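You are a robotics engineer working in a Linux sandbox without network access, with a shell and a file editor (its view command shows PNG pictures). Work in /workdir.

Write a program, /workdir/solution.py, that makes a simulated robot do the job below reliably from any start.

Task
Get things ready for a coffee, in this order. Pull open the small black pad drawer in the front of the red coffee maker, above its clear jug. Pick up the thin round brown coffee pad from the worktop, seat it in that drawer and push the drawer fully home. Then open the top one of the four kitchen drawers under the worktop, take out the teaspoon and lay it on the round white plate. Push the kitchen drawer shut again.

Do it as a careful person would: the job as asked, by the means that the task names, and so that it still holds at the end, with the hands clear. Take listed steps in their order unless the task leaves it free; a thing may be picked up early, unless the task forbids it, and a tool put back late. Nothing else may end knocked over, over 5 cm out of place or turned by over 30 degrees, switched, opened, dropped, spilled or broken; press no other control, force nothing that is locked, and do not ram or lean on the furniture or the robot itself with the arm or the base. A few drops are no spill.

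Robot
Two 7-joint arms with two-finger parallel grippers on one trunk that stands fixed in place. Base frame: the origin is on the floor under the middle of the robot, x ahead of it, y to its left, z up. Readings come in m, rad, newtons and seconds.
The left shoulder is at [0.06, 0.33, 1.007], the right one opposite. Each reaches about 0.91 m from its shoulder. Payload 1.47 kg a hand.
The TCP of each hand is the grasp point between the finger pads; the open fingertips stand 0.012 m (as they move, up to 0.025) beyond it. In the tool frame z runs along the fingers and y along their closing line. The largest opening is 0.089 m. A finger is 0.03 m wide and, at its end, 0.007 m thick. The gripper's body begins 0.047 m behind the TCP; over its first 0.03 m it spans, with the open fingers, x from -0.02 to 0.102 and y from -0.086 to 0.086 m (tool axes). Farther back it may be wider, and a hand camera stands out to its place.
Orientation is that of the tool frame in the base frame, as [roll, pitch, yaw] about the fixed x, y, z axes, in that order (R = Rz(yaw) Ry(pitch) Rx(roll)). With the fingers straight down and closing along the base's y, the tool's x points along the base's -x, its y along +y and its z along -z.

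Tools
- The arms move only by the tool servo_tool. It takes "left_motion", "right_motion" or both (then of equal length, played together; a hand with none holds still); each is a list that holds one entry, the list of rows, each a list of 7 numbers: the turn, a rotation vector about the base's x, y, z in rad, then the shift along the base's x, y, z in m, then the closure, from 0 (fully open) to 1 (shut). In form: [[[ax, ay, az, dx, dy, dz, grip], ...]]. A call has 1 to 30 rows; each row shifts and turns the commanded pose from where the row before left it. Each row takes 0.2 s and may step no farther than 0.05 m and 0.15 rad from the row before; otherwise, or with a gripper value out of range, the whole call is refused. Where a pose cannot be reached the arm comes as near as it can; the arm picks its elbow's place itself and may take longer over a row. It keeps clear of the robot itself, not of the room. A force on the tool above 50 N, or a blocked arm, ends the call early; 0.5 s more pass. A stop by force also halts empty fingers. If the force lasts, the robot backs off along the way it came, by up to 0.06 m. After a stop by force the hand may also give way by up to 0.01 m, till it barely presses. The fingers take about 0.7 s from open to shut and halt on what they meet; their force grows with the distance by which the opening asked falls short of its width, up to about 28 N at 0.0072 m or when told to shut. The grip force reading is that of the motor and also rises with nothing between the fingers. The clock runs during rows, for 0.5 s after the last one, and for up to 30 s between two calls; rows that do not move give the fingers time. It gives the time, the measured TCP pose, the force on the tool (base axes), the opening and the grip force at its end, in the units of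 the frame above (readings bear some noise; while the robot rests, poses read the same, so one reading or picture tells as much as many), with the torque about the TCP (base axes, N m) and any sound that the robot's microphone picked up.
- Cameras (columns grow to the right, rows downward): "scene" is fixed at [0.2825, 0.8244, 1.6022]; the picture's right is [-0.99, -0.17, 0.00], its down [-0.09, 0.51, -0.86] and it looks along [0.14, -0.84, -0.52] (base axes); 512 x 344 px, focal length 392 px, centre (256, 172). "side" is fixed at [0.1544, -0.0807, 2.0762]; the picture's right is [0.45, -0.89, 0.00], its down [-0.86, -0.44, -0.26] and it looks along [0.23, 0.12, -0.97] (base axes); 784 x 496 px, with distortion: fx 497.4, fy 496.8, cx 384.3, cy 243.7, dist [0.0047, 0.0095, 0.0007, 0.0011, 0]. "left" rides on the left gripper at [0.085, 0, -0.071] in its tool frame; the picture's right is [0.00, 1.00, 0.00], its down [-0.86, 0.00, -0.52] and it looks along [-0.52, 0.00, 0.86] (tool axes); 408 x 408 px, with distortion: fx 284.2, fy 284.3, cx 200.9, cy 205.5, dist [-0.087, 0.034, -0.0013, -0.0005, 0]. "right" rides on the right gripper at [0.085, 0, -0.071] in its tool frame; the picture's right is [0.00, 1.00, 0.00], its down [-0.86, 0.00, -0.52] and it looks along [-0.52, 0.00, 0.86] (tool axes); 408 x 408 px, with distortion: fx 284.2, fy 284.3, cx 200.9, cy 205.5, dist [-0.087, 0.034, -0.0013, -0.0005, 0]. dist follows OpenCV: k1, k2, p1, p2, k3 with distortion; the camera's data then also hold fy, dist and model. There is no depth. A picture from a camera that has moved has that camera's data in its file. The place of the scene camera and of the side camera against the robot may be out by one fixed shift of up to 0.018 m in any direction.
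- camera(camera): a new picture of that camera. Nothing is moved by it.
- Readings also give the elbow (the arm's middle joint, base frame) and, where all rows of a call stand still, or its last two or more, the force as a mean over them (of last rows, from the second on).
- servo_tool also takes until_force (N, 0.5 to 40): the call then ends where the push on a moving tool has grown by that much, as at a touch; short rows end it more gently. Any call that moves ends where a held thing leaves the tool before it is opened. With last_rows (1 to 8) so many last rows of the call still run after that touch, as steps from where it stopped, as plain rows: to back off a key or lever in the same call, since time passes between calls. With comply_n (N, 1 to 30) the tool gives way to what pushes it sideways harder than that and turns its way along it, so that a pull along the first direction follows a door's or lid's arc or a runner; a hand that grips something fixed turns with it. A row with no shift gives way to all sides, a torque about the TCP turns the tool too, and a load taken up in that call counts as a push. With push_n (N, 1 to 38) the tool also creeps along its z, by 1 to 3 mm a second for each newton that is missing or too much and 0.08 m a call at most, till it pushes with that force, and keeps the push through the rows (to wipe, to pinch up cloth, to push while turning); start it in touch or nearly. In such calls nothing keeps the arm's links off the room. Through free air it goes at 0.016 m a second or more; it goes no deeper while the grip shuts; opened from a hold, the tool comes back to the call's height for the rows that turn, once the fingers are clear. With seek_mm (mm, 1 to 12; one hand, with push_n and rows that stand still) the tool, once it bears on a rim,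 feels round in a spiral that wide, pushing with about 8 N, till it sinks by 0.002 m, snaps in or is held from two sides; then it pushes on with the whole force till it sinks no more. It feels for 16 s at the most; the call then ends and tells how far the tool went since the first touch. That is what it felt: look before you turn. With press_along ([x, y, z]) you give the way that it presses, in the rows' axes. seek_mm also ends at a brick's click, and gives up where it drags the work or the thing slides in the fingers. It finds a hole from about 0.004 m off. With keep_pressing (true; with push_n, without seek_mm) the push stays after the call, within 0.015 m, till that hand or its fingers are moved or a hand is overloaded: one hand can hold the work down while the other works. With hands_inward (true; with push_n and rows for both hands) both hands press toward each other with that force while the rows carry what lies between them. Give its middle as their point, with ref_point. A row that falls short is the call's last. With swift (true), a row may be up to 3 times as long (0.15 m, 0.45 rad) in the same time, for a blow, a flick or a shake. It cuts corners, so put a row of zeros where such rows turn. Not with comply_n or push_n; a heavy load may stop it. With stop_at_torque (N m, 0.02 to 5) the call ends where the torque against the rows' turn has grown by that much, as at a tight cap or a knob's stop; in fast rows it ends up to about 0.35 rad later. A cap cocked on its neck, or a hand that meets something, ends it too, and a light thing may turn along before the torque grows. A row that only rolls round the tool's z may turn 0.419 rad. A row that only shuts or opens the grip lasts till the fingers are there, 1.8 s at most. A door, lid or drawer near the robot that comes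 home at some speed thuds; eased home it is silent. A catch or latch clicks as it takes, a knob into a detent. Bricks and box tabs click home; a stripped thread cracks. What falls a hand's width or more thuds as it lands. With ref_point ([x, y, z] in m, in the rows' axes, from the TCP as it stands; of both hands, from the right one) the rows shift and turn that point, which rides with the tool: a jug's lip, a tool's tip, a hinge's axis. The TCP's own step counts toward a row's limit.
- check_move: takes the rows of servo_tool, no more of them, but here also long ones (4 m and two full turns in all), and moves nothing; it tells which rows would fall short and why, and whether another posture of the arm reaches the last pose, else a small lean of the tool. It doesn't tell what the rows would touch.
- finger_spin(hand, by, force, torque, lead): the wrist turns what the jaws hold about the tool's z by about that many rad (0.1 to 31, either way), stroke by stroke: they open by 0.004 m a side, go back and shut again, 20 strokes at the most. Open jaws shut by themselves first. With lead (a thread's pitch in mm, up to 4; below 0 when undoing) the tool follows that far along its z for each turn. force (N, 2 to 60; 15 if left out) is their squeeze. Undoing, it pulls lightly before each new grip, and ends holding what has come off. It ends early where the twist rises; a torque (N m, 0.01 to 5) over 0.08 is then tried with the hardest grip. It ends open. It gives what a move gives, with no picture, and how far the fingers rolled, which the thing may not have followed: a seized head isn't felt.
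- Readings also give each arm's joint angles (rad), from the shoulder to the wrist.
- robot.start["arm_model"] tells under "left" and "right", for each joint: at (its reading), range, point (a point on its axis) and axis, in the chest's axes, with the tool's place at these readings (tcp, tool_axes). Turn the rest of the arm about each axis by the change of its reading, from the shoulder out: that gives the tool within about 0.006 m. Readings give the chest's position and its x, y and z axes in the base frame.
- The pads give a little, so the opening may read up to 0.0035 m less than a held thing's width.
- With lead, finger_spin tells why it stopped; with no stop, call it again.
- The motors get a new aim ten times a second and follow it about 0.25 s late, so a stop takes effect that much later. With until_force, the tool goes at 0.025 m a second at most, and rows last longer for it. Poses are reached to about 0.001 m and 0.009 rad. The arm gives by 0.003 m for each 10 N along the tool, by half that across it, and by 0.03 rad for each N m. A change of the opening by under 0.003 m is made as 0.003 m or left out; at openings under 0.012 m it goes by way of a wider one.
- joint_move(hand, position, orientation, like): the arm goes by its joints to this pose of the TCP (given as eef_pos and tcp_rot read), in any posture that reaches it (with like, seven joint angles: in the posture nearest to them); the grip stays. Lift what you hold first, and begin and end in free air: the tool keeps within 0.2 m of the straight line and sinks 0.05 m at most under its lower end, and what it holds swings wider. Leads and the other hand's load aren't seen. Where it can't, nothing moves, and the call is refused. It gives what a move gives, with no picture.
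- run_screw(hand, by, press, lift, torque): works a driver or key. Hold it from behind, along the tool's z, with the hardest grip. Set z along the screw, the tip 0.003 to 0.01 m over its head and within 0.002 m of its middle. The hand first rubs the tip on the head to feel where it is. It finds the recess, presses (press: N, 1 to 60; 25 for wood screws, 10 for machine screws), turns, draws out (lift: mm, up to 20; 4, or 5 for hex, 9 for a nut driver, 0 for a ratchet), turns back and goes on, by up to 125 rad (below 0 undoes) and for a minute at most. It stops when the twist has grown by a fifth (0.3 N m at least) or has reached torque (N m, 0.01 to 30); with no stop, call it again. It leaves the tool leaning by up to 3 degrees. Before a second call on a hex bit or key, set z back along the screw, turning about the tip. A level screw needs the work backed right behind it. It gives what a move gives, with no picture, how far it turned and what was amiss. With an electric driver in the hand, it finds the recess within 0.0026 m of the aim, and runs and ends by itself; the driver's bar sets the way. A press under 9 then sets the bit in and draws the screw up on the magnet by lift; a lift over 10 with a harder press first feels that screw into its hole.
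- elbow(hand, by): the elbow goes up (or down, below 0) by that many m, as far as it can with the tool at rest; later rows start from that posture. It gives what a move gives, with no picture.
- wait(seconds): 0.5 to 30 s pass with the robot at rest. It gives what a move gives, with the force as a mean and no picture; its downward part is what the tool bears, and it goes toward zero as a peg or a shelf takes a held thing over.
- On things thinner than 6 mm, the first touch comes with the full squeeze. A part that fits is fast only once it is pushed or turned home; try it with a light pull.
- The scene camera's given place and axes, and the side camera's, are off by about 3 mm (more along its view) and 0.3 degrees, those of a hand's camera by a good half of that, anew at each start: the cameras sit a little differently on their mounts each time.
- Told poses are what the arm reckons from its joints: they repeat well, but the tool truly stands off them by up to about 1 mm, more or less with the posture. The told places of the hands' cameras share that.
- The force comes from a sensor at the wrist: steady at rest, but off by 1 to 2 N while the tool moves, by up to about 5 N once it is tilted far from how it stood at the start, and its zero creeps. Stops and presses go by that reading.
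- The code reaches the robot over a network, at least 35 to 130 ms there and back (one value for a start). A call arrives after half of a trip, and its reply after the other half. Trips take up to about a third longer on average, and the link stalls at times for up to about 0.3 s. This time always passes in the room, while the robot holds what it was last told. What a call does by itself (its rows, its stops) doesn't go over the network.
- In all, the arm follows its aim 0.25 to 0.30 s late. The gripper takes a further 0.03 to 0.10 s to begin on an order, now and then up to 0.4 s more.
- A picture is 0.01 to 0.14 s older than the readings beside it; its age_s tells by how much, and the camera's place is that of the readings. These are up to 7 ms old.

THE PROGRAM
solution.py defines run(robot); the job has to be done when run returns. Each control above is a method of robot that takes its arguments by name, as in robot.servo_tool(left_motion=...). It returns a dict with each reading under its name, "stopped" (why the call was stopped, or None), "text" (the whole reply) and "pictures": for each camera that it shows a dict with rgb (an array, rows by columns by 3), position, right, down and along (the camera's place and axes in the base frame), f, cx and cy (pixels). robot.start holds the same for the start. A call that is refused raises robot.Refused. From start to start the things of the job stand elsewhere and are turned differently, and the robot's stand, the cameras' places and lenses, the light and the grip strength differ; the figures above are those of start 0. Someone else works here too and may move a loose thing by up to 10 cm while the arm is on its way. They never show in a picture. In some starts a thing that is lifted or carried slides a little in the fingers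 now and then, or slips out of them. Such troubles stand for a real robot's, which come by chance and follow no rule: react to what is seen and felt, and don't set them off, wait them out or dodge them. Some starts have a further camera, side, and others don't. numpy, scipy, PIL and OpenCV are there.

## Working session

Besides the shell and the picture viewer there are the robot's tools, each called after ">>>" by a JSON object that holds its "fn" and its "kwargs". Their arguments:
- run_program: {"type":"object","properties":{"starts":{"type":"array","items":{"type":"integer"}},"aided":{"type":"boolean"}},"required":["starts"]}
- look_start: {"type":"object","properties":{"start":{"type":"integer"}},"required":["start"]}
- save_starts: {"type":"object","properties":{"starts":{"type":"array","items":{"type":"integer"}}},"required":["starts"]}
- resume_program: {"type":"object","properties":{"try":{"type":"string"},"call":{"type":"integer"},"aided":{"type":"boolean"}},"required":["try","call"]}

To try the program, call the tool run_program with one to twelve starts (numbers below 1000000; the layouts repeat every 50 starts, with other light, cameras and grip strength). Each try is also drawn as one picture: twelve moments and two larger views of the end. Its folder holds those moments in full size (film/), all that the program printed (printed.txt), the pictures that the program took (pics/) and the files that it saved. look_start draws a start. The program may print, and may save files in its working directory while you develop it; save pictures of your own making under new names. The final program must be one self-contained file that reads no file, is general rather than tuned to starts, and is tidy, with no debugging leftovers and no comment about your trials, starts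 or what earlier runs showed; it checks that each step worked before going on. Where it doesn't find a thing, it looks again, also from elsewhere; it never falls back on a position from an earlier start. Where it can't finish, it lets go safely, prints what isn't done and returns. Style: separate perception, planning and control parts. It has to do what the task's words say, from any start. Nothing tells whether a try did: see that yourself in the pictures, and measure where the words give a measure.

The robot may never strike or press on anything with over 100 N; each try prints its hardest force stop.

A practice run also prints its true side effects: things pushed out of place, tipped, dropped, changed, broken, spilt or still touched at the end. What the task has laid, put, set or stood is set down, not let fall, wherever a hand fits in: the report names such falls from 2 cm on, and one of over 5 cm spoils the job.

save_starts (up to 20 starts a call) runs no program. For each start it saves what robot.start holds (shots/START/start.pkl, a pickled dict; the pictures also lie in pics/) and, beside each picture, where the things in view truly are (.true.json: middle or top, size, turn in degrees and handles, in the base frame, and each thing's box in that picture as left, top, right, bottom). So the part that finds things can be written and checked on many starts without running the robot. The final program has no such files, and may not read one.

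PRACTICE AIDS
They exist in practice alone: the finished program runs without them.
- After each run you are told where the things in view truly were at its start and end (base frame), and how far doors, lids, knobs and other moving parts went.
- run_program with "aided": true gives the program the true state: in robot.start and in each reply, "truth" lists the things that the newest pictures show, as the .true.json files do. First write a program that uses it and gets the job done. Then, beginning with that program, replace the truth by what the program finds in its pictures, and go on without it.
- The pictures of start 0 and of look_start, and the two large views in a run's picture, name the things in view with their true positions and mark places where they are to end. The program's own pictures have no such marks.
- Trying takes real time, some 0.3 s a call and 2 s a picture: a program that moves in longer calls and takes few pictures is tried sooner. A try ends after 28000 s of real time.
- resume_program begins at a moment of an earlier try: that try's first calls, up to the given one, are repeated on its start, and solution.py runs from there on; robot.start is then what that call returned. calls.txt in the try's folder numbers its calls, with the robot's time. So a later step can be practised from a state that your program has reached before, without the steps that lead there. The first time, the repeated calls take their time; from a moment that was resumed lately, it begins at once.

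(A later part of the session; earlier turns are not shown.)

```bash
cd /workdir; cat src/e_control.py src/b_shapes.py; cat dev/slot2.py; cat dev/hooks2.py; cat dev/sum.sh
```

```text
# ======================================================================================
# Control: moving the arms and reading the sensors
# ======================================================================================

class Arms:
    """The robot's controls, in terms of poses."""
    FAST, SLOW, CREEP = 0.035, 0.012, 0.002  # length of a row
    STICK = 0.041  # length of the rows at whose reversal steel just stays put in a drawer
    GIVE = 0.00015  # how far the arm springs for each newton

    def __init__(self, robot, chains):
        self.robot, self.chains, self.readings = robot, chains, robot.start
        self.closure = {hand: float(np.clip(1 - self.width(hand) / FULL_OPENING, 0, 1)) for hand in HANDS}

    def pose(self, hand):
        return Pose(np.array(self.readings[hand + "_eef_pos"]),
                    Rotation.from_euler("xyz", self.readings[hand + "_tcp_rot"]).as_matrix())

    def joints(self):
        return {hand: np.array(self.readings[hand + "_joint angles"]) for hand in HANDS}

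    def width(self, hand):
        return self.readings[hand + "_width"]

    def force(self, hand):
        return np.array(self.readings[hand + "_ft_force"])

    def view(self, camera):
        return self.seen(camera, self.robot.camera(camera=camera)["pictures"][camera])

    def view_from(self, hand, pose):
        self.go(hand, pose)
        return self.view(hand)

    def seen(self, camera, picture):
        return View(picture, self.pose(camera), self.width(camera)) if camera in HANDS else View(picture)

    def encoded(self, hand, rows):
        return [[*map(float, twist), *map(float, shift), self.closure[hand]] for twist, shift in rows]

    def reaches(self, hand, poses):
        """Whether the robot's own check finds the poses in reach, one after the other."""
        poses = [self.pose(hand), *poses[:-1][::1 + len(poses) // 30], poses[-1]]
        rows = [here.gap_to(there)[::-1] for here, there in zip(poses, poses[1:])]
        return "fall short" not in self.robot.check_move(**{hand + "_motion": [self.encoded(hand, rows)]})["text"]

    def play(self, hand, rows, **limits):
        """Play rows of (turn, shift); tells whether all of them ran."""
        rows = self.encoded(hand, rows)
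        for first in range(0, len(rows), 30):
            try:
                self.readings = self.robot.servo_tool(**{hand + "_motion": [rows[first:first + 30]]}, **limits)
            except self.robot.Refused as refusal:
                raise Trouble(f"the {hand} arm refused a move: {refusal}") from refusal
            if self.readings["stopped"]:
                return False
        return True

    def line(self, hand, *poses, step=FAST, **limits):
        """Move through the poses in straight lines; tells whether nothing stopped the move."""
        rows, here = [], self.pose(hand)
        for pose in poses:
            shift, twist = here.gap_to(pose)
            count = 1 + int(max(np.linalg.norm(shift) / step, np.linalg.norm(twist) / 0.12))
            rows += [(twist / count, shift / count)] * count
            here = pose
        return self.play(hand, rows, **limits)

    def go(self, hand, *poses, step=FAST, width=None):
        """Move through free air, and make sure of arriving."""
        if width is not None and abs(width - self.width(hand)) > 0.002:
            self.set_width(hand, width)
        for leg in (poses, poses[-1:], poses[-1:]):
            if not self.line(hand, *leg, step=step):
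                raise Trouble(f"the {hand} arm was stopped: {self.readings['stopped']}")
            shift, twist = self.pose(hand).gap_to(poses[-1])
            if np.linalg.norm(shift) < 0.003 and np.linalg.norm(twist) < 0.03:
                return
        if np.linalg.norm(shift) > 0.01 or np.linalg.norm(twist) > 0.08:
            raise Trouble(f"the {hand} arm fell short of its aim")

    def feel(self, hand, offset, force, step=CREEP):
        """Shift the tool until it meets that force; tells whether it did."""
        return not self.line(hand, self.pose(hand).shifted(offset), step=step, until_force=force)

    def wedge(self, hand, height):
        """Ease the tool down a tight gap towards that height, giving way to the gap's sides."""
        for force in (4, 7):
            pose = self.pose(hand)
            self.line(hand, pose.shifted((height - pose.position[2]) * UP), step=0.0015, until_force=force, comply_n=1)

    def drag(self, hand, way):
        """Come down on what lies under the fingers, and slide it along the way under a light push."""
        if not self.feel(hand, -0.065 * UP, 2.5, step=0.003):
            raise Trouble("the fingers found nothing to slide")
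        self.line(hand, self.pose(hand), push_n=3, press_along=(-UP).tolist())
        self.line(hand, self.pose(hand).shifted(way), step=0.003, push_n=3, press_along=(-UP).tolist())

    def set_width(self, hand, width):
        """Open or shut the fingers; gives the opening they came to."""
        self.closure[hand] = float(np.clip(1 - width / FULL_OPENING, 0, 1))
        self.play(hand, [(np.zeros(3), np.zeros(3))])
        return self.width(hand)

    def clamp(self, hand):
        """Shut the fingers on something that stands fast, and give way to it; gives its width."""
        before = self.force(hand)
        self.set_width(hand, 0.0)
        self.play(hand, [(np.zeros(3), self.GIVE * (self.force(hand) - before))])
        return self.width(hand)

    def holding(self, hand):
        lost = "left the tool" in (self.readings["stopped"] or "")
        return self.closure[hand] == 1 and self.width(hand) > 0.0012 and not lost

    def slide(self, hand, way):
        self.line(hand, self.pose(hand).shifted(way), step=0.007)

    def slide_to_touch(self, hand, way):
        """Slide what the hand holds nearly all the way, and on by feel till it touches something."""
        margin = 0.012 * way / np.linalg.norm(way)
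        self.slide(hand, way - margin)
        self.feel(hand, 2 * margin, 8, step=0.001)

    def slide_home(self, hand, way, forces):
        """Ease what the hand holds to its stop at the end of the way, with the least of the forces that does it."""
        home, along = self.pose(hand).shifted(way), way / np.linalg.norm(way)
        if np.linalg.norm(way) > 0.02:
            self.line(hand, home.shifted(-0.012 * along), step=0.005, until_force=forces[-1])
        for force in forces:
            felt = not self.line(hand, home.shifted(0.012 * along), step=0.001, until_force=force)
            if (home.position - self.pose(hand).position) @ along < 0.006:
                self.line(hand, self.pose(hand).shifted(0.003 * felt * along), step=0.001)
                return

    def jog(self, hand, way, shift, back):
        """Rock a drawer to and fro on the way, so that what lies loose in it slides back along the way by the shift.

        Each stroke starts and ends softly and turns briskly; only the turn makes things slide. At the end
        the motion back(hand, way) returns the drawer to where it was."""
        start, along = self.pose(hand), way / np.linalg.norm(way)
        strokes = 1 + int(abs(shift) / 0.025)
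        row = np.sign(shift) * (self.STICK + 0.77 * abs(shift) / strokes)
        self.slide(hand, way if shift > 0 else 0.05 * way)
        self.play(hand, [(np.zeros(3), share * row * along) for share in (-0.5, -1, 1, 0.5, 0)] * strokes, swift=True)
        back(hand, start.position - self.pose(hand).position)

    def travel(self, hand, route):
        """Follow a route of postures in short stages; tells whether the arm kept to it."""
        for goal in route:
            start = self.joints()[hand]
            stages = 1 + int(np.max(np.abs(goal - start) * [1, 1, 1, 1, 0.8, 0.8, 0.4]) / 0.8)
            for posture in np.linspace(start, goal, stages + 1)[1:]:
                tool = self.chains[hand].forward(posture)[0]
                try:
                    self.readings = self.robot.joint_move(
                        hand=hand, position=tool.position.tolist(), like=posture.tolist(),
                        orientation=Rotation.from_matrix(tool.axes).as_euler("xyz").tolist())
                except self.robot.Refused:
                    return False
                if self.readings["stopped"]:
                    raise Trouble(f"the {hand} arm was stopped on its way: {self.readings['stopped']}")
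                if np.abs(self.joints()[hand] - posture).max() > 0.4:
                    return False
        return True


class Mover:
    """Brings one hand at a time to its work, while the other waits at the side."""

    def __init__(self, robot, scene):
        self.scene, self.planner = scene, Planner(robot.start)
        self.arms = Arms(robot, self.planner.chains)
        self.mounts = {hand: self.mount(robot.start["pictures"][hand], self.arms.pose(hand)) for hand in HANDS}
        self.dazzled = {hand for hand in HANDS if washed_out(robot.start["pictures"][hand])}

    @staticmethod
    def mount(picture, tool):
        """The pose of a hand's camera in its tool frame."""
        axes = np.column_stack([picture["right"], picture["down"], picture["along"]])
        return Pose((picture["position"] - tool.position) @ tool.axes, tool.axes.T @ axes)

    def arrive(self, hand, posture):
        """Travel to the posture, by a new route if the arm does not keep to the first."""
        for attempt in range(3):
            route = self.planner.route(hand, posture, self.arms.width(hand), self.scene.obstacles(travelling=True),
                                       self.arms.joints(), roundabout=attempt > 0)
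            if route is None:
                return False
            if self.arms.travel(hand, route):
                return True
        return False

    def park(self, hand):
        if hand in self.planner.parked and np.abs(self.arms.joints()[hand] - self.planner.parked[hand]).max() < 0.1:
            return
        options = parking_options(hand, self.planner.chains[hand].shoulder)
        for _, posture in self.planner.ranked(options, self.scene.obstacles(travelling=True), self.arms.joints())[:8]:
            if self.arrive(hand, posture):
                self.planner.parked[hand] = self.arms.joints()[hand]
                return
        raise Trouble(f"the {hand} arm finds no way to the side")

    def park_both(self):
        for hand in HANDS:
            self.park(hand)

    def begin(self, options, obstacles=None):
        """Go to the first pose of the best option and give that option, or None if none works."""
        ranked = self.planner.ranked(options, obstacles or self.scene.obstacles(), self.arms.joints())
        for option, posture in ranked[:12]:
            self.park(other_than(option.hand))
            if self.arrive(option.hand, posture) and self.arms.reaches(option.hand, option.poses):
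                self.arms.go(option.hand, option.poses[0], width=option.width)
                return option
        return None

    def view(self, target, eyes):
        """A hand camera's view of the target, or None if no hand gets to one of the eyes.

        A camera whose pictures are washed out is the last resort."""
        options = [replace(option, penalty=option.penalty + 20 * (option.hand in self.dazzled))
                   for option in viewing_options(self.mounts, target, eyes, self.scene.kitchen.heading)]
        option = self.begin(options, self.scene.obstacles(travelling=True))
        return self.arms.view(option.hand) if option else None


# ======================================================================================
# Shapes: the build of the robot and of the things it handles (never their places)
# ======================================================================================

FULL_OPENING = 0.089
FINGER_HALF_WIDTH = 0.016
HAND_BACK = np.array([(-0.0565, 0.0, -0.081)])  # the lower edge of the block that stands out opposite the camera
STAND_FRONT = 0.16
STAND = [Box(BASE, (-0.14, -0.47, 0.70), (STAND_FRONT, 0.47, 0.752)),
         Box(BASE, (-0.14, -0.04, 0.75), (-0.06, 0.04, 1.45)),
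         Box(BASE, (-0.17, -0.13, 1.45), (0.03, 0.13, 1.65))]

# Kitchen units, from the upper front edge of the worktop.
WORKTOP_THICKNESS = 0.04
LOW_THINGS = 0.035
APPLIANCE_SETBACK, APPLIANCE_HEIGHT = 0.19, 0.26
CUPBOARD_SETBACK, CUPBOARD_HEIGHT = 0.25, 0.53

# Kitchen drawer, from the middle of its handle's bar.
BAR_RADIUS, BAR_HALF_SPAN = 0.006, 0.08
FRONT_FACE, FRONT_BACK, FRONT_TOP, FRONT_HALF_WIDTH = 0.041, 0.059, 0.072, 0.297
TRAY_FRONT, TRAY_BACK, TRAY_FLOOR, TRAY_RIM, TRAY_HALF_WIDTH = 0.071, 0.49, -0.037, 0.041, 0.25
DRAWER_TRAVEL, DRAWER_PITCH, BAR_DEPTH = 0.46, 0.1435, 0.114
DRAWER_BAR = (-BAR_RADIUS, -BAR_HALF_SPAN, -BAR_RADIUS), (FRONT_FACE, BAR_HALF_SPAN, BAR_RADIUS)
DRAWER_WALLS = [((FRONT_FACE, -FRONT_HALF_WIDTH, -FRONT_TOP), (FRONT_BACK, FRONT_HALF_WIDTH, FRONT_TOP)),
                ((FRONT_BACK, -FRONT_HALF_WIDTH, -FRONT_TOP), (TRAY_FRONT, FRONT_HALF_WIDTH, TRAY_RIM)),
                ((FRONT_BACK, -FRONT_HALF_WIDTH, -FRONT_TOP), (TRAY_BACK, -TRAY_HALF_WIDTH, TRAY_RIM)),
                ((FRONT_BACK, TRAY_HALF_WIDTH, -FRONT_TOP), (TRAY_BACK, FRONT_HALF_WIDTH, TRAY_RIM))]
DRAWER_BOTTOM = (FRONT_BACK, -FRONT_HALF_WIDTH, -FRONT_TOP), (TRAY_BACK, FRONT_HALF_WIDTH, TRAY_FLOOR)
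HALF_HANDLE = np.array([(0.034, 0.0745, 0), (0.027, 0.0745, 0), (0.02, 0.0745, 0), (0.0137, 0.073, 0),
                        (0.0068, 0.067, 0), *((0.09 * y - 0.0015, y, 0) for y in (0.056, 0.046, 0.033, 0.02, 0.007))])
HANDLE_LINE = np.vstack([HALF_HANDLE, HALF_HANDLE[::-1] * (1, -1, 1)])

# Coffee maker, from the worktop under the middle of its shut pad drawer (the basket).
MAKER_BASE = (-0.0745, -0.2, 0.0), (0.135, 0.0837, 0.03)
MAKER_LID = (-0.062, -0.0743, 0.216), (0.136, 0.0743, 0.2485)
MAKER_COLUMN = (0.077, -0.0743, 0.03), (0.135, 0.0743, 0.2485)
MAKER_HEAD = (-0.057, -0.075, 0.161), (0.135, 0.075, 0.25)
MAKER_JUG = (-0.095, -0.05, 0.03), (0.06, 0.05, 0.137)
MAKER_TANK = (0.0, -0.19, 0.03), (0.135, 0.075, 0.2)
TAB_ROOT, TAB_END, TAB_WIDTH, TAB_HEIGHT = -0.055, -0.090, 0.04, 0.185
BASKET_FLOOR, BASKET_RIM, BASKET_TRAVEL = 0.173, 0.2, 0.115
BASKET_BOWL = (-0.049, -0.049, BASKET_FLOOR - 0.005), (0.049, 0.049, BASKET_RIM)
BASKET_TAB = (TAB_END, -TAB_WIDTH / 2, TAB_HEIGHT - 0.006), (0.0, TAB_WIDTH / 2, TAB_HEIGHT + 0.006)

PAD_RADIUS, PAD_THICKNESS = 0.033, 0.011
PLATE_RADIUS, PLATE_RIM, PLATE_FLOOR = 0.1, 0.022, 0.005

# The teaspoon, from under its middle towards the bowl: rows of (x, half width, height of the edge).
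SPOON = np.array([(-0.0705, 0.0, 0.0025), (-0.068, 0.0038, 0.0028), (-0.06, 0.0042, 0.003), (-0.04, 0.0037, 0.0056),
                  (-0.02, 0.0027, 0.0093), (0.0, 0.0018, 0.0127), (0.022, 0.002, 0.0125), (0.027, 0.0083, 0.0097),
                  (0.034, 0.0125, 0.009), (0.044, 0.0145, 0.0085), (0.055, 0.0127, 0.008), (0.064, 0.0083, 0.009),
                  (0.0695, 0.0, 0.0095)])
SPOON_OUTLINE = np.array([(0.047, 0.012, 0.01), (0.047, -0.012, 0.01),
                          *((x, 0, 0.01) for x in (-0.066, -0.043, -0.02, 0.002, 0.025, 0.066))])


def block(low, high, bevel):
    """Corners of a box with bevelled edges."""
    return np.array([np.where(signs, high, low) + np.where(signs, -bevel, bevel) * inset
                     for signs in product((0, 1), repeat=3) for inset in 1 - np.eye(3)])


def drum(*rings, square=0.0):
    """Points round a body with these (radius, height) rings, drawn apart to a rounded square."""
    circle = np.array([towards(angle) for angle in rad(np.arange(3.75, 360, 7.5))])
    return np.vstack([radius * circle + square * np.sign(circle) + height * UP for radius, height in rings])


PAD_BODY = drum((PAD_RADIUS, 0.002), (PAD_RADIUS, 0.007), (0.8 * PAD_RADIUS, PAD_THICKNESS))
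CENTRED_PAD = drum((0.75 * PAD_RADIUS, -PAD_THICKNESS / 2), (PAD_RADIUS, 0), (0.75 * PAD_RADIUS, PAD_THICKNESS / 2))
PLATE_BODY = drum((PLATE_RADIUS, PLATE_RIM - 0.003), (PLATE_RADIUS, PLATE_RIM))
BASKET_BODIES = [drum((0.0315, BASKET_RIM - 0.001), (0.0275, BASKET_FLOOR - 0.004), square=0.018),
                 block((-0.085, -TAB_WIDTH / 2, 0.18), (TAB_ROOT, TAB_WIDTH / 2, 0.188), 0.001)]
MAKER_BODIES = [block(*MAKER_BASE, 0.008), block(*MAKER_LID, 0.004), block(*MAKER_COLUMN, 0.008)]


def finger_reach(width):
    """How far the fingertips stand beyond the TCP at this opening."""
    return np.sqrt(0.055 ** 2 - (width / 2 - 0.0087) ** 2) - 0.0305


def hand_in_view(width):
    """Corners, in the tool frame, of the convex parts of a hand that its own camera sees."""
    tip, half = finger_reach(width), width / 2
    fingers = [list(product((-0.017, 0.017), (half - 0.001, half + 0.008), (tip + 0.001, tip - 0.045))),
               list(product((-0.016, 0.016), (half + 0.003, half + 0.014), (tip - 0.017, tip - 0.05))),
               [*product((-0.012, 0.012), (half + 0.002, half + 0.02), (tip - 0.038, tip - 0.05)),
                *product((-0.012, 0.012), (0.004, 0.05 + 0.4 * width), (-0.046 - 0.2 * width, -0.062))]]
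    body = list(product((-0.02, 0.031), (-0.06, 0.06), (-0.048, -0.06)))
    return [np.multiply(part, (1, side, 1)) for part in fingers for side in (1, -1)] + [np.array(body)]


FINGERTIP_BALLS, FINGER_BALLS = 4, 10


def hand_balls(width):
    """Balls (x, y, z, radius) in the tool frame that outline a hand, from the fingertips up."""
    tip, half = finger_reach(width), width / 2
    knuckle = np.array([0.0, 0.045 + 0.4 * width, -0.042 - 0.27 * width, 0.009])
    half_hand = [(0.012, half + 0.003, tip - 0.004, 0.005), (-0.012, half + 0.003, tip - 0.004, 0.005),
                 (0.009, half + 0.007, tip - 0.018, 0.008), (-0.009, half + 0.007, tip - 0.018, 0.008),
                 (0.0, half + 0.005, tip - 0.042, 0.015), knuckle,
                 (knuckle + (0.0, half + 0.009, tip - 0.045, 0.013)) / 2]
    for back in np.linspace(0.0, 0.078, 6):
        radius = 0.012 + 0.2 * back
        half_hand += [(x, 0.052 - 0.07 * back - radius, -0.06 - back, radius)
                      for x in (radius - 0.021 - 0.18 * back, 0.030 + 0.09 * back - radius)]
    half_hand += [(-0.05, 0.012, z, 0.006) for z in (-0.087, -0.103, -0.118)]
    half_hand += [(0.077, 0.013, -0.081, 0.002), (0.096, 0.013, -0.0695, 0.002), (0.108, 0.013, -0.092, 0.002)]
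    camera = [(0.094, 0.0, -0.086, 0.016), (0.07, 0.0, -0.105, 0.009), (0.054, 0.0, -0.116, 0.009),
              (0.038, 0.0, -0.126, 0.008)]
    wrist = [(0.0, 0.0, -0.165, 0.040), (0.0, 0.045, -0.17, 0.015), (0.0, 0.0, -0.19, 0.042),
             (0.0, 0.0, -0.22, 0.048), (0.0, 0.0, -0.255, 0.055)]
    return np.array([np.multiply(ball, (1, side, 1, 1)) for ball in half_hand for side in (1, -1)] + camera + wrist)


from data import *
def draw(sc,way,held,pinch,name):
    S=2500; im=np.full((900,900,3),255,np.uint8); H=sc.handle
    px=lambda p:(int(550+S*p[0]),int(780-S*p[2]))
    for b in [sc.fixtures()[0]]+sc.drawer_boxes()[:3]+sc.drawer_boxes()[-1:]:
        lo,hi=H.to_local(b.frame.to_base(b.low)),H.to_local(b.frame.to_base(b.high)); cv2.rectangle(im,px(lo),px(hi),(150,150,150),-1)
    sp=(held.to_base(SPOON*(1,0,1))-way[0].position)@way[0].axes; balls=hand_balls(SPOON_OPENING)
    for i,p in enumerate(way):
        col=tuple(int(c) for c in cv2.applyColorMap(np.uint8([[255*i/len(way)]]),cv2.COLORMAP_JET)[0,0])
        cv2.polylines(im,[np.array([px(q) for q in H.to_local(p.carry(sp))])],False,col,2)
        pol=np.array([(0.0155,0,0.0245),(0.0155,0,-0.047),(0.027,0,-0.047),(0.032,0,-0.09),(0.034,0,-0.118),(0.066,0,-0.097),(0.076,0,-0.079),(0.096,0,-0.068),(0.11,0,-0.092),(0.039,0,-0.14),(-0.039,0,-0.14),(-0.039,0,-0.122),(-0.0565,0,-0.122),(-0.0565,0,-0.081),(-0.026,0,-0.081),(-0.019,0,-0.047),(-0.0155,0,-0.047),(-0.0155,0,0.0245)])
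        if i in (0,1,3,5,7,len(way)-1): cv2.polylines(im,[np.array([px(q) for q in H.to_local(p.carry(pol))])],True,col,1)
    return cv2.resize(im,(600,600),interpolation=cv2.INTER_AREA)
ims=[]
for n,out,(x,y,yaw) in ((32,0.141,(0.001,0.098,-2)),(35,0.141,(0.001,0.137,141)),(35,0.155,(-0.017,-0.17,22))):
    sc=truescene(n); sc.drawer_out=out; sc.plate=np.array(TR.truth(n)['plate 2h']['top'])
    spoon=Frame(sc.handle.to_base((x,y,TRAY_FLOOR)),sc.handle.heading+rad(yaw))
    held,pinch=wedged_pinch(sc,spoon); os=carrying_options(sc,held,pinch); print(n,out,np.round(pinch,3),len(os))
    if not os: continue
    way=os[0].notes['way']; balls=hand_balls(SPOON_OPENING)
    for p in way: print('   ',np.round(1000*sc.handle.to_local(p.position)),round(np.degrees(np.arcsin(p.axes[:,2]@sc.handle.inward))),'stub',np.round(1000*sc.kitchen.to_local(p.carry(HAND_BACK))[0],1),'free',np.round(1000*hand_clearance(p,balls,sc.obstacles()),1),np.round(1000*hand_clearance(p,balls,sc.obstacles(True)),1))
    ims.append(draw(sc,way,held,pinch,''))
cv2.imwrite('/workdir/view/m.png',np.hstack(ims))
# ---- development hooks
import pickle, time, sys, traceback
def wrapped(angle): return (angle + np.pi) % (2 * np.pi) - np.pi
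TRUTH=dict(); COUNT=[0]; JOB=[None]; SAVE=[True]
def log(*a):
    with open('log.txt','a') as f: print(*a,file=f)
def _caller():
    f=sys._getframe(2); names=[]
    while f and len(names)<12:
        names.append(f.f_code.co_name); f=f.f_back
    for n in names:
        if n not in('view','look','confirm','<listcomp>','seek','view_from','places','_w','<lambda>','<genexpr>'): return n.replace('_','')
    return 'x'
def _view(self,camera):
    rep=self.robot.camera(camera=camera); p=rep['pictures'][camera]
    for x in rep.get('truth',[]): TRUTH[x['name']]=x
    COUNT[0]+=1
    v=self.seen(camera,p); q=dict(p); q['rgb']=cv2.imencode('.png',p['rgb'])[1]; name='%02d_%s.pkl'%(COUNT[0],_caller())
    pickle.dump((q,list(TRUTH.values()),{k:v for k,v in self.readings.items() if k not in('pictures','arm_model','text','truth')},camera,[x['name'] for x in rep.get('truth',[])]),open(name,'wb'))
    log('   view',name,camera); return v
Arms.view=_view
def _wrap(cls,name,after):
    f=getattr(cls,name)
    def _w(self,*a,**k):
        try: r=f(self,*a,**k)
        except Trouble as e:
            log('  !',name,e); raise
        try: after(self,r,*a,**k)
        except Exception as e: log('  (hook',name,repr(e),')')
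        return r
    setattr(cls,name,_w)
mm=lambda v: np.round(1000*np.asarray(v,float)).astype(int).tolist()
def _play(self,r,hand,rows,**k):
    l=self.readings; who=sys._getframe(2).f_code.co_name
    fr=sys._getframe(2)
    while fr.f_code.co_name in ("line","_iline","_w"): fr=fr.f_back
    who=fr.f_code.co_name
    if who=='go' and not l['stopped']: return
    snd=[x for x in l.get('text','').split('\n') if any(w in x.lower() for w in('sound','heard','click','thud'))]
    st=l['stopped'] or ''
    log('    ',who,hand[0],'t',l['t'],'p',mm(l[hand+'_eef_pos']),'F',l[hand+'_ft_force'],'w',l[hand+'_width'],'FELT' if 'as much as was asked' in st else st[:110],*snd)
_wrap(Arms,'play',_play)
def _true_maker():
    b=TRUTH['coffee maker pad drawer']; return Frame(np.array(b['handles'][0]),bearing(-np.array(b['axis']))).moved((0.073+b['now'],0,-0.185)),b['now']
def _maker(self,r):
    m,now=_true_maker(); s=self.scene
    log('  MAKER err',mm(m.to_local(s.maker.origin)),round(np.degrees(wrapped(s.maker.heading-m.heading)),1),'out',mm(s.basket_out),'true',mm(now),'pad',None if r is None else mm(s.basket().to_local(r)), 'truepad',mm(m.moved((-now,0,BASKET_FLOOR)).to_local(TRUTH['coffee pad']['centre'])),TRUTH['coffee pad']['tilt'])
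_wrap(Scout,'maker',_maker); _wrap(Scout,'basket',_maker)
_wrap(Scout,'pad',lambda s,r: log('  PAD err',mm(r[0]-TRUTH['coffee pad']['centre']),'at',mm(s.scene.kitchen.to_local(r[0]))))
_wrap(Scout,'pad_ahead',lambda s,r,*a: log('  PADAHEAD err',None if r is None else mm(r-TRUTH['coffee pad']['centre'])))
_wrap(Scout,'plate',lambda s,r: log('  PLATE err',mm(s.scene.plate-TRUTH['plate 2h']['top']),r and mm(r.origin-s.scene.plate)))
_wrap(Scout,'plate_below',lambda s,r,*a: log('  PLATEBELOW err',mm(r-TRUTH['plate 2h']['top']),TRUTH['teaspoon']['tilt']))
def _handle(self,r):
    d=TRUTH['top cooker side unit drawer']; h=Frame(np.array(d['handles'][0]),bearing(-np.array(d['axis']))); s=self.scene
    log('  HANDLE err',mm(h.to_local(s.drawer().origin)),round(np.degrees(wrapped(s.handle.heading-h.heading)),1),'out',mm(s.drawer_out),'true',mm(d['now']),'room',mm(s.drawer_room()))
_wrap(Scout,'handle',_handle); _wrap(Scout,'drawer',_handle)
def spoon_text(sc):
    t=TRUTH['teaspoon']; return f"spoon {mm(sc.handle.to_local(t['centre']))} yaw {round(np.degrees(wrapped(rad(t['yaw'])-sc.handle.heading)))} tilt {t['tilt']}"
def _spoon(self,r,*a):
    t=TRUTH['teaspoon']; T=Frame(np.array(t['centre']),rad(t['yaw']))
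    log('  SPOON err',None if r is None else (mm(T.to_local(r.origin)),round(np.degrees(wrapped(r.heading-T.heading)))),spoon_text(self.scene),'out',mm(self.scene.drawer_out))
_wrap(Scout,'spoon_near',_spoon)
def _begin(self,o,options,*a):
    if o is None: log('  NOPLAN',sys._getframe(2).f_code.co_name,len(options))
    elif o.width==PAD_OPENING: log('  PLAN',o.hand,'pad',round(o.penalty,2))
    elif 'hold' in o.notes: log('  PLAN',o.hand,type(o.notes['hold']).__name__,np.round(o.notes['hold'],3).tolist(),round(float(o.penalty),2),'free',mm(hand_clearance(stacked(o.notes['way']),hand_balls(SPOON_OPENING),self.scene.obstacles()).min()),'cpu',round(time.process_time()-T0[0]))
_wrap(Mover,'begin',_begin)
_wrap(Job,'slide_pad',lambda s,r,pad,goal: log('  SLIDEPAD',mm(s.scene.kitchen.to_local(pad)),mm(goal-pad)))
_find_spoon=find_spoon
def find_spoon(views,support,spans,screens,least):
    m=max([(match_spoon(v,support,spans,screens) or (0,))[0] for v in views]); log('    score',round(float(m),2),'least',least)
    return _find_spoon(views,support,spans,screens,least)
_wrap(Job,'jog_spoon',lambda s,r,shift: log('  JOG',mm(shift),'out',mm(s.scene.drawer_out)))
_achieve=Job.achieve; T0=[0]
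def _a(self,step):
    n=[0]
    def act():
        n[0]+=1; log('STEP',step.words,n[0],'t',self.arms.readings['t']); step.act()
    def check():
        r=step.check(); log('CHECK',r); return r
    return _achieve(self,Step(step.words,act,check,step.attempts))
Job.achieve=_a
_print=print
def run(robot):
    T0[0]=time.process_time(); TRUTH.clear()
    for x in robot.start.get('truth',[]): TRUTH[x['name']]=x
    job=JOB[0]=Job(robot); undone=job.carry_out(); log('END',undone,'cpu',round(time.process_time()-T0[0]))
    print('undone',undone)
def _propped(self,r):
    t=TRUTH['coffee pad']; log('  PROPPED',r and (mm(r[0].position-t['centre']),round(np.degrees(np.arccos(r[0].axes[2,2])))),'true',mm(self.scene.kitchen.to_local(t['centre'])),'tilt',t['tilt'])
_wrap(Scout,'propped_pad',_propped)

def _wedge(self,r,hand,height):
    sc=JOB[0].scene; P=self.pose(hand); c=sc.handle.to_local(P.carry(np.array([(x,0,finger_reach(self.width(hand))) for x in (0.0155,-0.0155)])))
    log('  WEDGE tip',np.round(1000*(c[c[:,2].argmin()]-(0,0,TRAY_FLOOR)),1),'stub',np.round(1000*sc.kitchen.to_local(P.carry(HAND_BACK))[0],1),'gap',mm(sc.gap()))
_wrap(Arms,'wedge',_wedge)
#!/bin/bash
# short account of runs: dev/sum.sh 018
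for d in /workdir/runs/$1_start${2:-*}; do echo "== $(basename $d): $(grep -E '^END' $d/log.txt)"; grep -E "  !|NOPLAN|CHECK False|hook|thud|left the|stopped|PLAN .* Pinch|SPOON|JOG" $d/log.txt | uniq -c | cut -c6-${W:-135}; grep -vE "^undone" $d/printed.txt | uniq -c | tail -8 | cut -c1-160; done
```

```bash
cd /workdir; cat src/d_scene.py; cat runs/059_start32/log.txt | tail -80; ls runs | tail -20
```

```text
# ======================================================================================
# Planning: the scene, and the options for each step in it
# ======================================================================================

@dataclass
class Scene:
    """What has been found so far."""
    kitchen: Frame = None
    maker: Frame = None
    handle: Frame = None
    plate: np.ndarray = None  # the middle of its floor
    basket_out: float = 0.0
    drawer_out: float = 0.0

    def basket(self):
        return self.maker.moved((-self.basket_out, 0, 0))

    def drawer(self):
        return self.handle.moved((-self.drawer_out, 0, 0))

    def obstacles(self, travelling=False):
        """While the arm travels, the fingers keep clear of everything as well."""
        boxes = self.fixtures() + self.basket_boxes() + self.drawer_boxes()
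        return [replace(box, exempt=0) for box in boxes] if travelling else boxes

    def fixtures(self):
        kitchen, wide = self.kitchen, FRONT_HALF_WIDTH
        boxes = [Box(kitchen, (0, -3, -WORKTOP_THICKNESS), (1, 3, 0), FINGERTIP_BALLS),
                 Box(kitchen, (0, -3, 0), (1, 3, LOW_THINGS), FINGER_BALLS),
                 Box(kitchen, (CUPBOARD_SETBACK, -3, CUPBOARD_HEIGHT), (1, 3, 2))]
        spans = [(-3, 3)]
        if self.maker:
            place = kitchen.to_local(self.maker.origin)[1]
            spans = [(-3, place - 0.3), (place + 0.3, 3)]
            boxes += self.maker_boxes()
        boxes += [Box(kitchen, (APPLIANCE_SETBACK, low, 0), (1, high, APPLIANCE_HEIGHT)) for low, high in spans]
        if self.handle is None:
            return boxes + [Box(kitchen, (-0.015, -3, -1), (1, 3, 0))]
        return boxes + [Box(self.handle, (-0.01, -3, -1), (1, -wide, FRONT_TOP)),
                        Box(self.handle, (-0.01, wide, -1), (1, 3, FRONT_TOP)),
                        Box(self.handle, (-0.01, -wide, -1), (1, wide, -FRONT_TOP - 0.04))]

    def maker_boxes(self):
        return [Box(self.maker, *part, FINGERTIP_BALLS) for part in (MAKER_BASE, MAKER_HEAD, MAKER_JUG, MAKER_TANK)]

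    def basket_boxes(self):
        return [Box(self.basket(), *part, FINGER_BALLS) for part in (BASKET_BOWL, BASKET_TAB)] if self.maker else []

    def drawer_boxes(self):
        if self.handle is None:
            return []
        boxes = [Box(self.drawer(), *part) for part in (DRAWER_BAR, *DRAWER_WALLS)]
        return boxes + [Box(self.drawer(), *DRAWER_BOTTOM, FINGER_BALLS)]

    def screens(self, point):
        """What may hide things that lie near the point, in the drawer or on the worktop."""
        if self.in_drawer(point):
            return self.fixtures()[:1] + [Box(self.drawer(), *wall) for wall in DRAWER_WALLS]
        return self.maker_boxes() + self.basket_boxes() + self.beside(point)

    def beside(self, point):
        """The plate as an obstacle, if the point lies beside it on the worktop."""
        if self.plate is None or abs(self.kitchen.to_local(point)[2]) > PLATE_FLOOR / 2:
            return []
        half = np.array([PLATE_RADIUS, PLATE_RADIUS * np.tan(rad(15)), PLATE_RIM - PLATE_FLOOR])
        return [Box(Frame(self.plate, heading), -half, half) for heading in rad(np.arange(0, 180, 30))]

    def settled(self, spoon):
        """The spoon's frame, raised if it lies across the plate's rim."""
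        radii = np.linalg.norm(spoon.to_base(SPOON_OUTLINE) - self.plate, axis=1)
        if radii.min() < PLATE_RADIUS - 0.005 < radii.max():
            return Frame(np.append(spoon.origin[:2], self.plate[2] + (PLATE_RIM - PLATE_FLOOR) / 2), spoon.heading)
        return spoon

    def spans(self, point, reach):
        """The ranges of x and y, from the point, that the drawer's floor or the worktop has within reach of it."""
        if self.in_drawer(point):
            x, y, _ = self.drawer().to_local(point)
            spans = (TRAY_FRONT - x, TRAY_BACK - x), (-TRAY_HALF_WIDTH - y, TRAY_HALF_WIDTH - y)
        else:
            spans = (-self.kitchen.to_local(point)[0], 1), (-1, 1)
        return [(max(low + 0.005, -reach), min(high - 0.005, reach)) for low, high in spans]

    def under_basket(self, point):
        x, y, _ = self.basket().to_local(point)
        return x > TAB_END and abs(y) < 0.1

    def gap(self):
        """The width of the opening between the kitchen drawer's front and the worktop."""
        return self.drawer_out - FRONT_BACK

    def in_drawer(self, point):
        return point[2] < self.kitchen.origin[2] - WORKTOP_THICKNESS

    def too_deep(self, point):
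        """How far a point in the drawer lies behind the place where a hand gets at it best."""
        return self.handle.to_local(point)[0] + min(0.1, self.gap() / 2 - 0.03) if self.in_drawer(point) else 0.0

    def ground_under(self, point):
        """Where a thing comes to lie that is let go at this point: on the worktop, or else in the drawer."""
        x, y, z = self.kitchen.to_local(point)
        return self.kitchen.to_base((x, y, 0 if x > 0 and z > 0 else TRAY_FLOOR - BAR_DEPTH))

    def drawer_room(self):
        """How far the kitchen drawer can come out before it nears the robot's own stand."""
        outs = np.arange(0.0, DRAWER_TRAVEL, 0.002)
        outline = [(FRONT_FACE, y, -FRONT_TOP) for y in np.linspace(-FRONT_HALF_WIDTH, FRONT_HALF_WIDTH, 61)]
        free = [STAND[0].distance(self.handle.moved((-out, 0, 0)).to_base(outline)).min() > 0.008 for out in outs]
        return float(outs[np.argmin(free + [False]) - 1])


def lowest_corner(axes, width):
    """How far the lowest corner of the fingertips lies under their middle."""
    return FINGER_HALF_WIDTH * abs(axes[2, 0]) + width / 2 * abs(axes[2, 1])


def tips_at(point, axes, width):
    """The pose that has the middle of the fingertips at the point."""
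    return Pose(np.asarray(point, float), axes).backed(finger_reach(width))


TIGHTEST, EASY, ROOMY = 0.003, 0.009, 0.02  # clearances of the hand


def cramp(clearance):
    """The penalty for having no more room than that."""
    return 3 * np.square(np.maximum(0, 1 - clearance / ROOMY)) + 10 * np.square(np.maximum(0, 1 - clearance / EASY))


def parking_options(hand, shoulder):
    """Poses high up and out to the side of the shoulder."""
    options = []
    for swing, roll in product((50, 70, 90), (-90, 0, 90)):
        heading = np.sign(shoulder[1]) * rad(swing)
        pose = Pose(shoulder + 0.3 * towards(heading) + 0.26 * UP, tool_axes(heading, 0, rad(roll)))
        options.append(Option(hand, [pose], FULL_OPENING, abs(swing - 70) / 40))
    return options


def viewing_options(mounts, target, eyes, heading):
    """Poses that aim a hand's camera at the target from one of the eyes; earlier eyes are better."""
    options = []
    for (hand, mount), (rank, eye), roll in product(mounts.items(), enumerate(eyes), (0, -35, 35, 180, 145, -145)):
        along = (target - eye) / np.linalg.norm(target - eye)
        right = np.cross(towards(heading) + 0.5 * UP, along)
        right /= np.linalg.norm(right)
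        axes = np.column_stack([right, np.cross(along, right), along]) @ turn("z", rad(roll)) @ mount.axes.T
        options.append(Option(hand, [Pose(eye - axes @ mount.position, axes)], FULL_OPENING,
                              0.8 * rank + abs(np.sin(rad(roll)))))
    return options


def clear_eyes(place, points, screens, asides=(0, -25, 25)):
    """Places in the frame from which a camera looks down on the points past the screens, the steepest first."""
    eyes = [0.27 * turn("z", rad(aside)) @ turn("y", rad(elevation)) @ (-1, 0, 0)
            for elevation, aside in product((68, 55, 45, 37, 30, 24, 19), asides)]
    hidden = [np.any([screen.hides(eye, points, 0.01) for screen in screens], axis=0).sum()
              for eye in place.to_base(eyes)]
    return [eyes[index] for index in np.argsort(hidden, kind="stable")[:9]]


def tab_options(scene, end):
    """Pinch the pad drawer's tab by its sides and slide it till it is that far out."""
    options = []
    for hand, lean, roll in product(HANDS, rad([45, 60, 75]), rad([0, 180])):
        tips = np.array([TAB_ROOT - 0.005 - FINGER_HALF_WIDTH * np.cos(lean), 0, TAB_HEIGHT - 0.012 * np.cos(lean)])
        axes = tool_axes(scene.maker.heading, lean, roll)
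        first, last = (tips_at(scene.maker.to_base(tips - (out, 0, 0)), axes, TAB_WIDTH)
                       for out in (scene.basket_out, end))
        options.append(Option(hand, [first.backed(0.07), first, last, last.backed(0.06)], 0.062,
                              abs(lean - rad(60)), dict(thickness=TAB_WIDTH)))
    return options


def pad_hold(point, heading, lean, roll):
    """The pose in which the fingers hold a level pad by its edge; the point is under the pad's middle."""
    axes = tool_axes(heading, lean, roll)
    ahead = FINGER_HALF_WIDTH * np.cos(lean) * min(1.0, lean / rad(25)) * 0.75
    tips = point + (lowest_corner(axes, 0) + 0.001) * UP + ahead * towards(heading)
    return tips_at(tips, axes, 2 * PAD_RADIUS)


PAD_OPENING = 0.082
PAD_RELEASE = 0.0145  # over the basket's floor: deeper down, the fingers have no room to open


def finger_room(hold, rims):
    """How far fingers that shut on the pad in this pose stay from low things with these points on their rims."""
    balls = np.vstack([hand_balls(width)[:FINGER_BALLS] for width in (2 * PAD_RADIUS, PAD_OPENING)])
    ways = hold.carry(balls[:, :3])[:, None] - rims
    return (np.linalg.norm(np.maximum(ways, (-np.inf, -np.inf, 0)), axis=-1) - balls[:, 3:]).min(initial=1.0)


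def pad_options(scene, pad, rims):
    """Take the pad by its edge, and carry it up beside the basket and into it, nearly level."""
    basket, options = scene.basket(), []
    x, y, _ = basket.to_local(pad)
    corner = np.array((min(x, -0.03), np.copysign(max(abs(y), 0.16), y), 0))
    for swing, roll, lean, tip in rad(list(product(np.arange(-90, 91, 22.5), (0, 180), (25, 35, 45, 55), (0, 12)))):
        hold, low = (pad_hold(point, basket.heading + swing, lean - tip, roll)
                     for point in (pad, basket.to_base(corner + 0.06 * UP)))
        high, over, seat = (pad_hold(basket.to_base(point), basket.heading, lean, roll) for point in (
            corner + (BASKET_RIM + 0.025) * UP, (BASKET_RIM + 0.02) * UP, (BASKET_FLOOR + PAD_RELEASE) * UP))
        lifted, room = hold.shifted(0.045 * UP), finger_room(hold, rims)
        if room > TIGHTEST:
            options += [Option(hand, [lifted, hold, lifted, low, high, over, seat], PAD_OPENING,
                               0.5 * abs(swing) + 2 * tip + lean + cramp(room)) for hand in HANDS]
    return options


def roomy_place(scene, pad, rims):
    """The place on the worktop, not far off, that the pad can slide to and that has the most room round it."""
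    places = grid(Frame(pad, scene.kitchen.heading), *2 * [np.arange(-0.1, 0.101, 0.01)]).reshape(-1, 3)
    places = places[np.linalg.norm(places - pad, axis=1) > 0.025]
    ways = pad + np.linspace(0, 1, 6)[:, None, None] * (places - pad)
    room = np.linalg.norm((ways[:, :, None] - rims[::10])[..., :2], axis=-1).min(-1, initial=0.08)
    room[-1] = np.minimum(room[-1], 1.2 * scene.kitchen.to_local(places)[:, 0])
    room[-1] = np.minimum(room[-1], distances(places + BASKET_FLOOR * UP, scene.basket_boxes() + scene.maker_boxes()))
    barred = room[:-1].min(0) < min(room[0, 0], PAD_RADIUS + 0.005)
    return places[np.argmax(room[-1] - 0.2 * np.linalg.norm(places - pad, axis=1) - barred)]


def righting_options(pad, rims, goal):
    """Take a pad in this pose by the ends of its level diameter, and lay it down at the goal, as flat as may be."""
    options, lowest = [], pad.carry(CENTRED_PAD)[:, 2].min()
    for heading, lean, aside in product(rad(np.arange(0, 360, 10)), rad([0, 20, 35]), (-0.009, 0, 0.009)):
        axes = tool_axes(heading, lean)
        tips, normal = pad.position + axes @ (aside, 0, 0.007), pad.axes[:, 2] @ axes
        if abs(normal[1]) > 0.1 or tips[2] - lowest_corner(axes, 0) < lowest - 0.002:
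            continue
        slant = np.arctan(normal[0] / normal[2])
        for hand, roll in product(HANDS, rad([0, 180])):
            hold = tips_at(tips, tool_axes(heading, lean, roll), 2 * PAD_RADIUS)
            laid = tips_at(goal + 0.01 * UP, tool_axes(heading, np.clip(slant, -0.8, 0.8), roll), 2 * PAD_RADIUS)
            lifted = hold.shifted(0.045 * UP)
            options.append(Option(hand, [lifted, hold, lifted, laid.shifted(0.06 * UP), laid], PAD_OPENING,
                                  5 * abs(normal[1]) + 2 * abs(slant) - 300 * min(finger_room(hold, rims), EASY)))
    return options


def dragging_options(scene, pad, goal):
    """Put the shut fingers on top of the pad and slide it to the goal."""
    options = []
    for hand, swing, lean, roll in product(HANDS, rad([-45, 0, 45]), rad([15, 35, 55]), rad([0, 180])):
        axes = tool_axes(scene.kitchen.heading + swing, lean, roll)
        ahead = FINGER_HALF_WIDTH * np.cos(lean) * towards(scene.kitchen.heading + swing)
        first, last = (tips_at(point + ahead + (PAD_THICKNESS + lowest_corner(axes, 0)) * UP, axes, 0.0)
                       for point in (pad, goal))
        options.append(Option(hand, [first.shifted(0.05 * UP), first, last, last.shifted(0.04 * UP)], 0.0,
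                              abs(swing) + lean))
    return options


RIM_FREE = 0.145  # from so far out on, a hand gets at the drawer's front from above
HANDLE_FREE = 0.2  # up to so far out, a hand gets at the handle from the front
WIDE_OPEN = 0.42


def handle_options(scene, end):
    """Take the drawer's handle from the front and slide it till it is that far out."""
    options = []
    for hand, lean, roll, swing in product(HANDS, rad([55, 65, 75]), rad([90, -90]), rad([-40, -20, 0, 20, 40])):
        axes = tool_axes(scene.handle.heading, lean, roll) @ turn("y", swing)
        first, last = (Pose(scene.handle.to_base((-out, 0, 0)), axes).backed(0.004) for out in (scene.drawer_out, end))
        options.append(Option(hand, [first.backed(0.07), first, last, last.backed(0.06)], 0.04,
                              abs(swing), dict(thickness=2 * BAR_RADIUS)))
    return options


def rim_options(scene, end):
    """Take the upper edge of the drawer's front from above and slide it till it is that far out."""
    options = []
    for hand, lean, roll, along in product(HANDS, rad([-20, 0, 20]), rad([0, 180]), np.linspace(-0.18, 0.18, 7)):
        axes = tool_axes(scene.handle.heading + rad(90), lean, roll)
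        first, last = (Pose(scene.handle.to_base(((FRONT_FACE + FRONT_BACK) / 2 - out, along, FRONT_TOP + 0.006)), axes)
                       for out in (scene.drawer_out, end))
        options.append(Option(hand, [first.shifted(0.08 * UP), first, last, last.shifted(0.08 * UP)], 0.045,
                              1.5 * abs(lean) + 3 * abs(along), dict(thickness=FRONT_BACK - FRONT_FACE)))
    return options


  SPOON err ([8, -2, -9], -1) spoon [7, 98, -28] yaw -2 tilt 0 out 142
     set_width r t 870.8 p [450, -111, 977] F [0.0, -0.4, 0.1] w 0.0255 
  PLAN right Pinch [-0.031, 0.436, 0.0, 0.0, 0.0, 1.0] 5.51 free -7 cpu 190
     descend r t 881.4 p [496, -156, 822] F [-0.2, 0.8, -0.6] w 0.0255 
     wedge r t 886.0 p [497, -156, 797] F [-0.6, -0.1, -0.1] w 0.0255 FELT
     wedge r t 887.3 p [497, -156, 796] F [0.4, 0.6, -0.7] w 0.0255 FELT
  WEDGE tip [-21.8  98.8  10.3] stub [ -1.3  98.3 -15.1] gap 83
     set_width r t 888.4 p [497, -156, 796] F [0.3, 0.4, -0.9] w 0.0 
     set_width r t 889.6 p [497, -156, 796] F [0.2, 0.4, -0.8] w 0.0259 
     ascend r t 900.6 p [450, -111, 976] F [-0.1, -0.6, -0.2] w 0.0259 
CHECK False
STEP lay the teaspoon on the plate 13 t 900.6
     set_width r t 903.9 p [236, -548, 1115] F [-0.1, -0.4, -0.1] w 0.0888 
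   view 48_plate.pkl right
    score 0.09 least 0.21
  PLATE err [-1, 0, -1] None
   view 49_spoonnear.pkl right
    score 0.57 least 0.21
  SPOON err ([6, -2, -9], 0) spoon [7, 98, -28] yaw -2 tilt 0 out 142
     set_width r t 920.6 p [450, -112, 978] F [-0.1, -0.4, 0.1] w 0.0255 
  PLAN right Pinch [-0.028, 0.436, 0.0, 0.0, 0.0, 1.0] 5.45 free -7 cpu 199
     descend r t 931.2 p [496, -158, 823] F [-0.5, 0.7, -0.8] w 0.0255 
     wedge r t 935.5 p [496, -157, 797] F [-0.5, 0.6, -0.6] w 0.0255 FELT
     wedge r t 937.0 p [497, -156, 797] F [-0.1, 0.9, -0.6] w 0.0255 FELT
  WEDGE tip [-21.4  98.   10.5] stub [ -1.4  97.1 -14.8] gap 83
     set_width r t 938.1 p [497, -156, 797] F [-0.1, 0.8, -1.0] w 0.0 
     set_width r t 939.3 p [497, -156, 797] F [0.2, 1.0, -1.0] w 0.0259 
     ascend r t 950.1 p [450, -111, 976] F [-0.2, -0.3, 0.1] w 0.0259 
CHECK False
STEP lay the teaspoon on the plate 14 t 950.1
     set_width r t 956.9 p [235, -547, 1115] F [-0.1, -0.2, -0.1] w 0.0888 
   view 50_plate.pkl right
    score 0.08 least 0.21
  PLATE err [-1, 0, -1] None
   view 51_spoonnear.pkl right
    score 0.49 least 0.21
  SPOON err ([10, -2, -9], -1) spoon [7, 98, -28] yaw -2 tilt 0 out 142
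     set_width r t 975.7 p [450, -111, 977] F [-0.2, -0.1, -0.2] w 0.0255 
  PLAN right Pinch [-0.033, 0.436, 0.0, 0.0, 0.0, 1.0] 5.57 free -7 cpu 207
     descend r t 986.5 p [497, -158, 822] F [-0.8, 0.9, -0.9] w 0.0255 
     wedge r t 991.0 p [497, -157, 796] F [0.0, 0.7, -0.6] w 0.0255 FELT
     wedge r t 992.4 p [497, -157, 796] F [-0.1, 0.9, -0.8] w 0.0255 FELT
  WEDGE tip [-20.7  97.4  10.2] stub [ -1.3  97.3 -15. ] gap 83
     set_width r t 993.5 p [497, -157, 796] F [0.3, 0.8, -1.4] w 0.0 
     set_width r t 994.7 p [497, -157, 796] F [0.2, 0.8, -1.3] w 0.0259 
     ascend r t 1005.7 p [450, -111, 976] F [-0.3, 0.0, 0.0] w 0.0259 
CHECK False
STEP lay the teaspoon on the plate 15 t 1005.7
     set_width r t 1010.3 p [234, -548, 1116] F [-0.2, 0.0, -0.5] w 0.0888 
   view 52_plate.pkl right
    score 0.07 least 0.21
  PLATE err [-1, 0, -1] None
   view 53_spoonnear.pkl right
    score 0.45 least 0.21
  SPOON err ([6, 0, -9], 1) spoon [7, 98, -28] yaw -2 tilt 0 out 142
     set_width r t 1028.2 p [450, -110, 977] F [-0.1, -0.2, -0.3] w 0.0255 
  PLAN right Pinch [-0.029, 0.436, 0.0, 0.0, 0.0, 1.0] 5.46 free -7 cpu 216
     descend r t 1038.8 p [498, -157, 823] F [-0.6, 0.7, -0.9] w 0.0255 
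     wedge r t 1043.5 p [498, -156, 797] F [-0.3, 0.2, -0.6] w 0.0255 FELT
     wedge r t 1044.8 p [498, -156, 797] F [0.5, 0.8, -1.1] w 0.0255 FELT
  WEDGE tip [-20.4  99.6  10.4] stub [ -1.3  99.2 -14.8] gap 83
     set_width r t 1045.9 p [498, -156, 797] F [0.5, 0.6, -1.4] w 0.0 
     set_width r t 1047.2 p [498, -156, 797] F [0.5, 0.5, -1.4] w 0.0259 
     ascend r t 1057.9 p [451, -110, 976] F [-0.2, -0.3, -0.1] w 0.0259 
CHECK False
STEP push the kitchen drawer shut 1 t 1057.9
     set_width r t 1063.4 p [289, -86, 814] F [-2.2, 2.9, -1.1] w 0.04 
     slide r t 1067.8 p [336, -135, 795] F [-2.1, 2.8, -1.3] w 0.04 
     set_width r t 1069.0 p [336, -135, 797] F [-2.4, 1.7, 5.4] w 0.0111 
     clamp r t 1069.9 p [336, -135, 797] F [-4.5, 1.1, 2.2] w 0.0111 
     slide_home r t 1075.9 p [433, -231, 797] F [8.5, -3.1, -0.9] w 0.0111 
     slide_home r t 1080.2 p [436, -235, 798] F [-13.3, 7.4, 4.8] w 0.0111  heard: click
     slide_home r t 1081.1 p [436, -235, 798] F [-13.1, 7.2, 4.8] w 0.0111 
     set_width r t 1082.6 p [436, -235, 798] F [-2.3, 2.8, -1.3] w 0.0396 
     set_width r t 1090.1 p [406, -205, 993] F [-0.2, -0.4, -0.3] w 0.0888 
   view 54_handleviews.pkl right
   view 55_handleviews.pkl right
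  HANDLE err [1, 0, -1] -0.2 out 0 true 0 room 126
CHECK True
END ['lay the teaspoon on the plate'] cpu 219
052_start213986
052_start295005
052_start320469
052_start324127
052_start347028
052_start376230
052_start662920
052_start673157
052_start704785
052_start713808
052_start740296
053_start0
054_start0
055_start0
056_start0
057_start32
058_start32
059_start32
059_start35
059_start40
```

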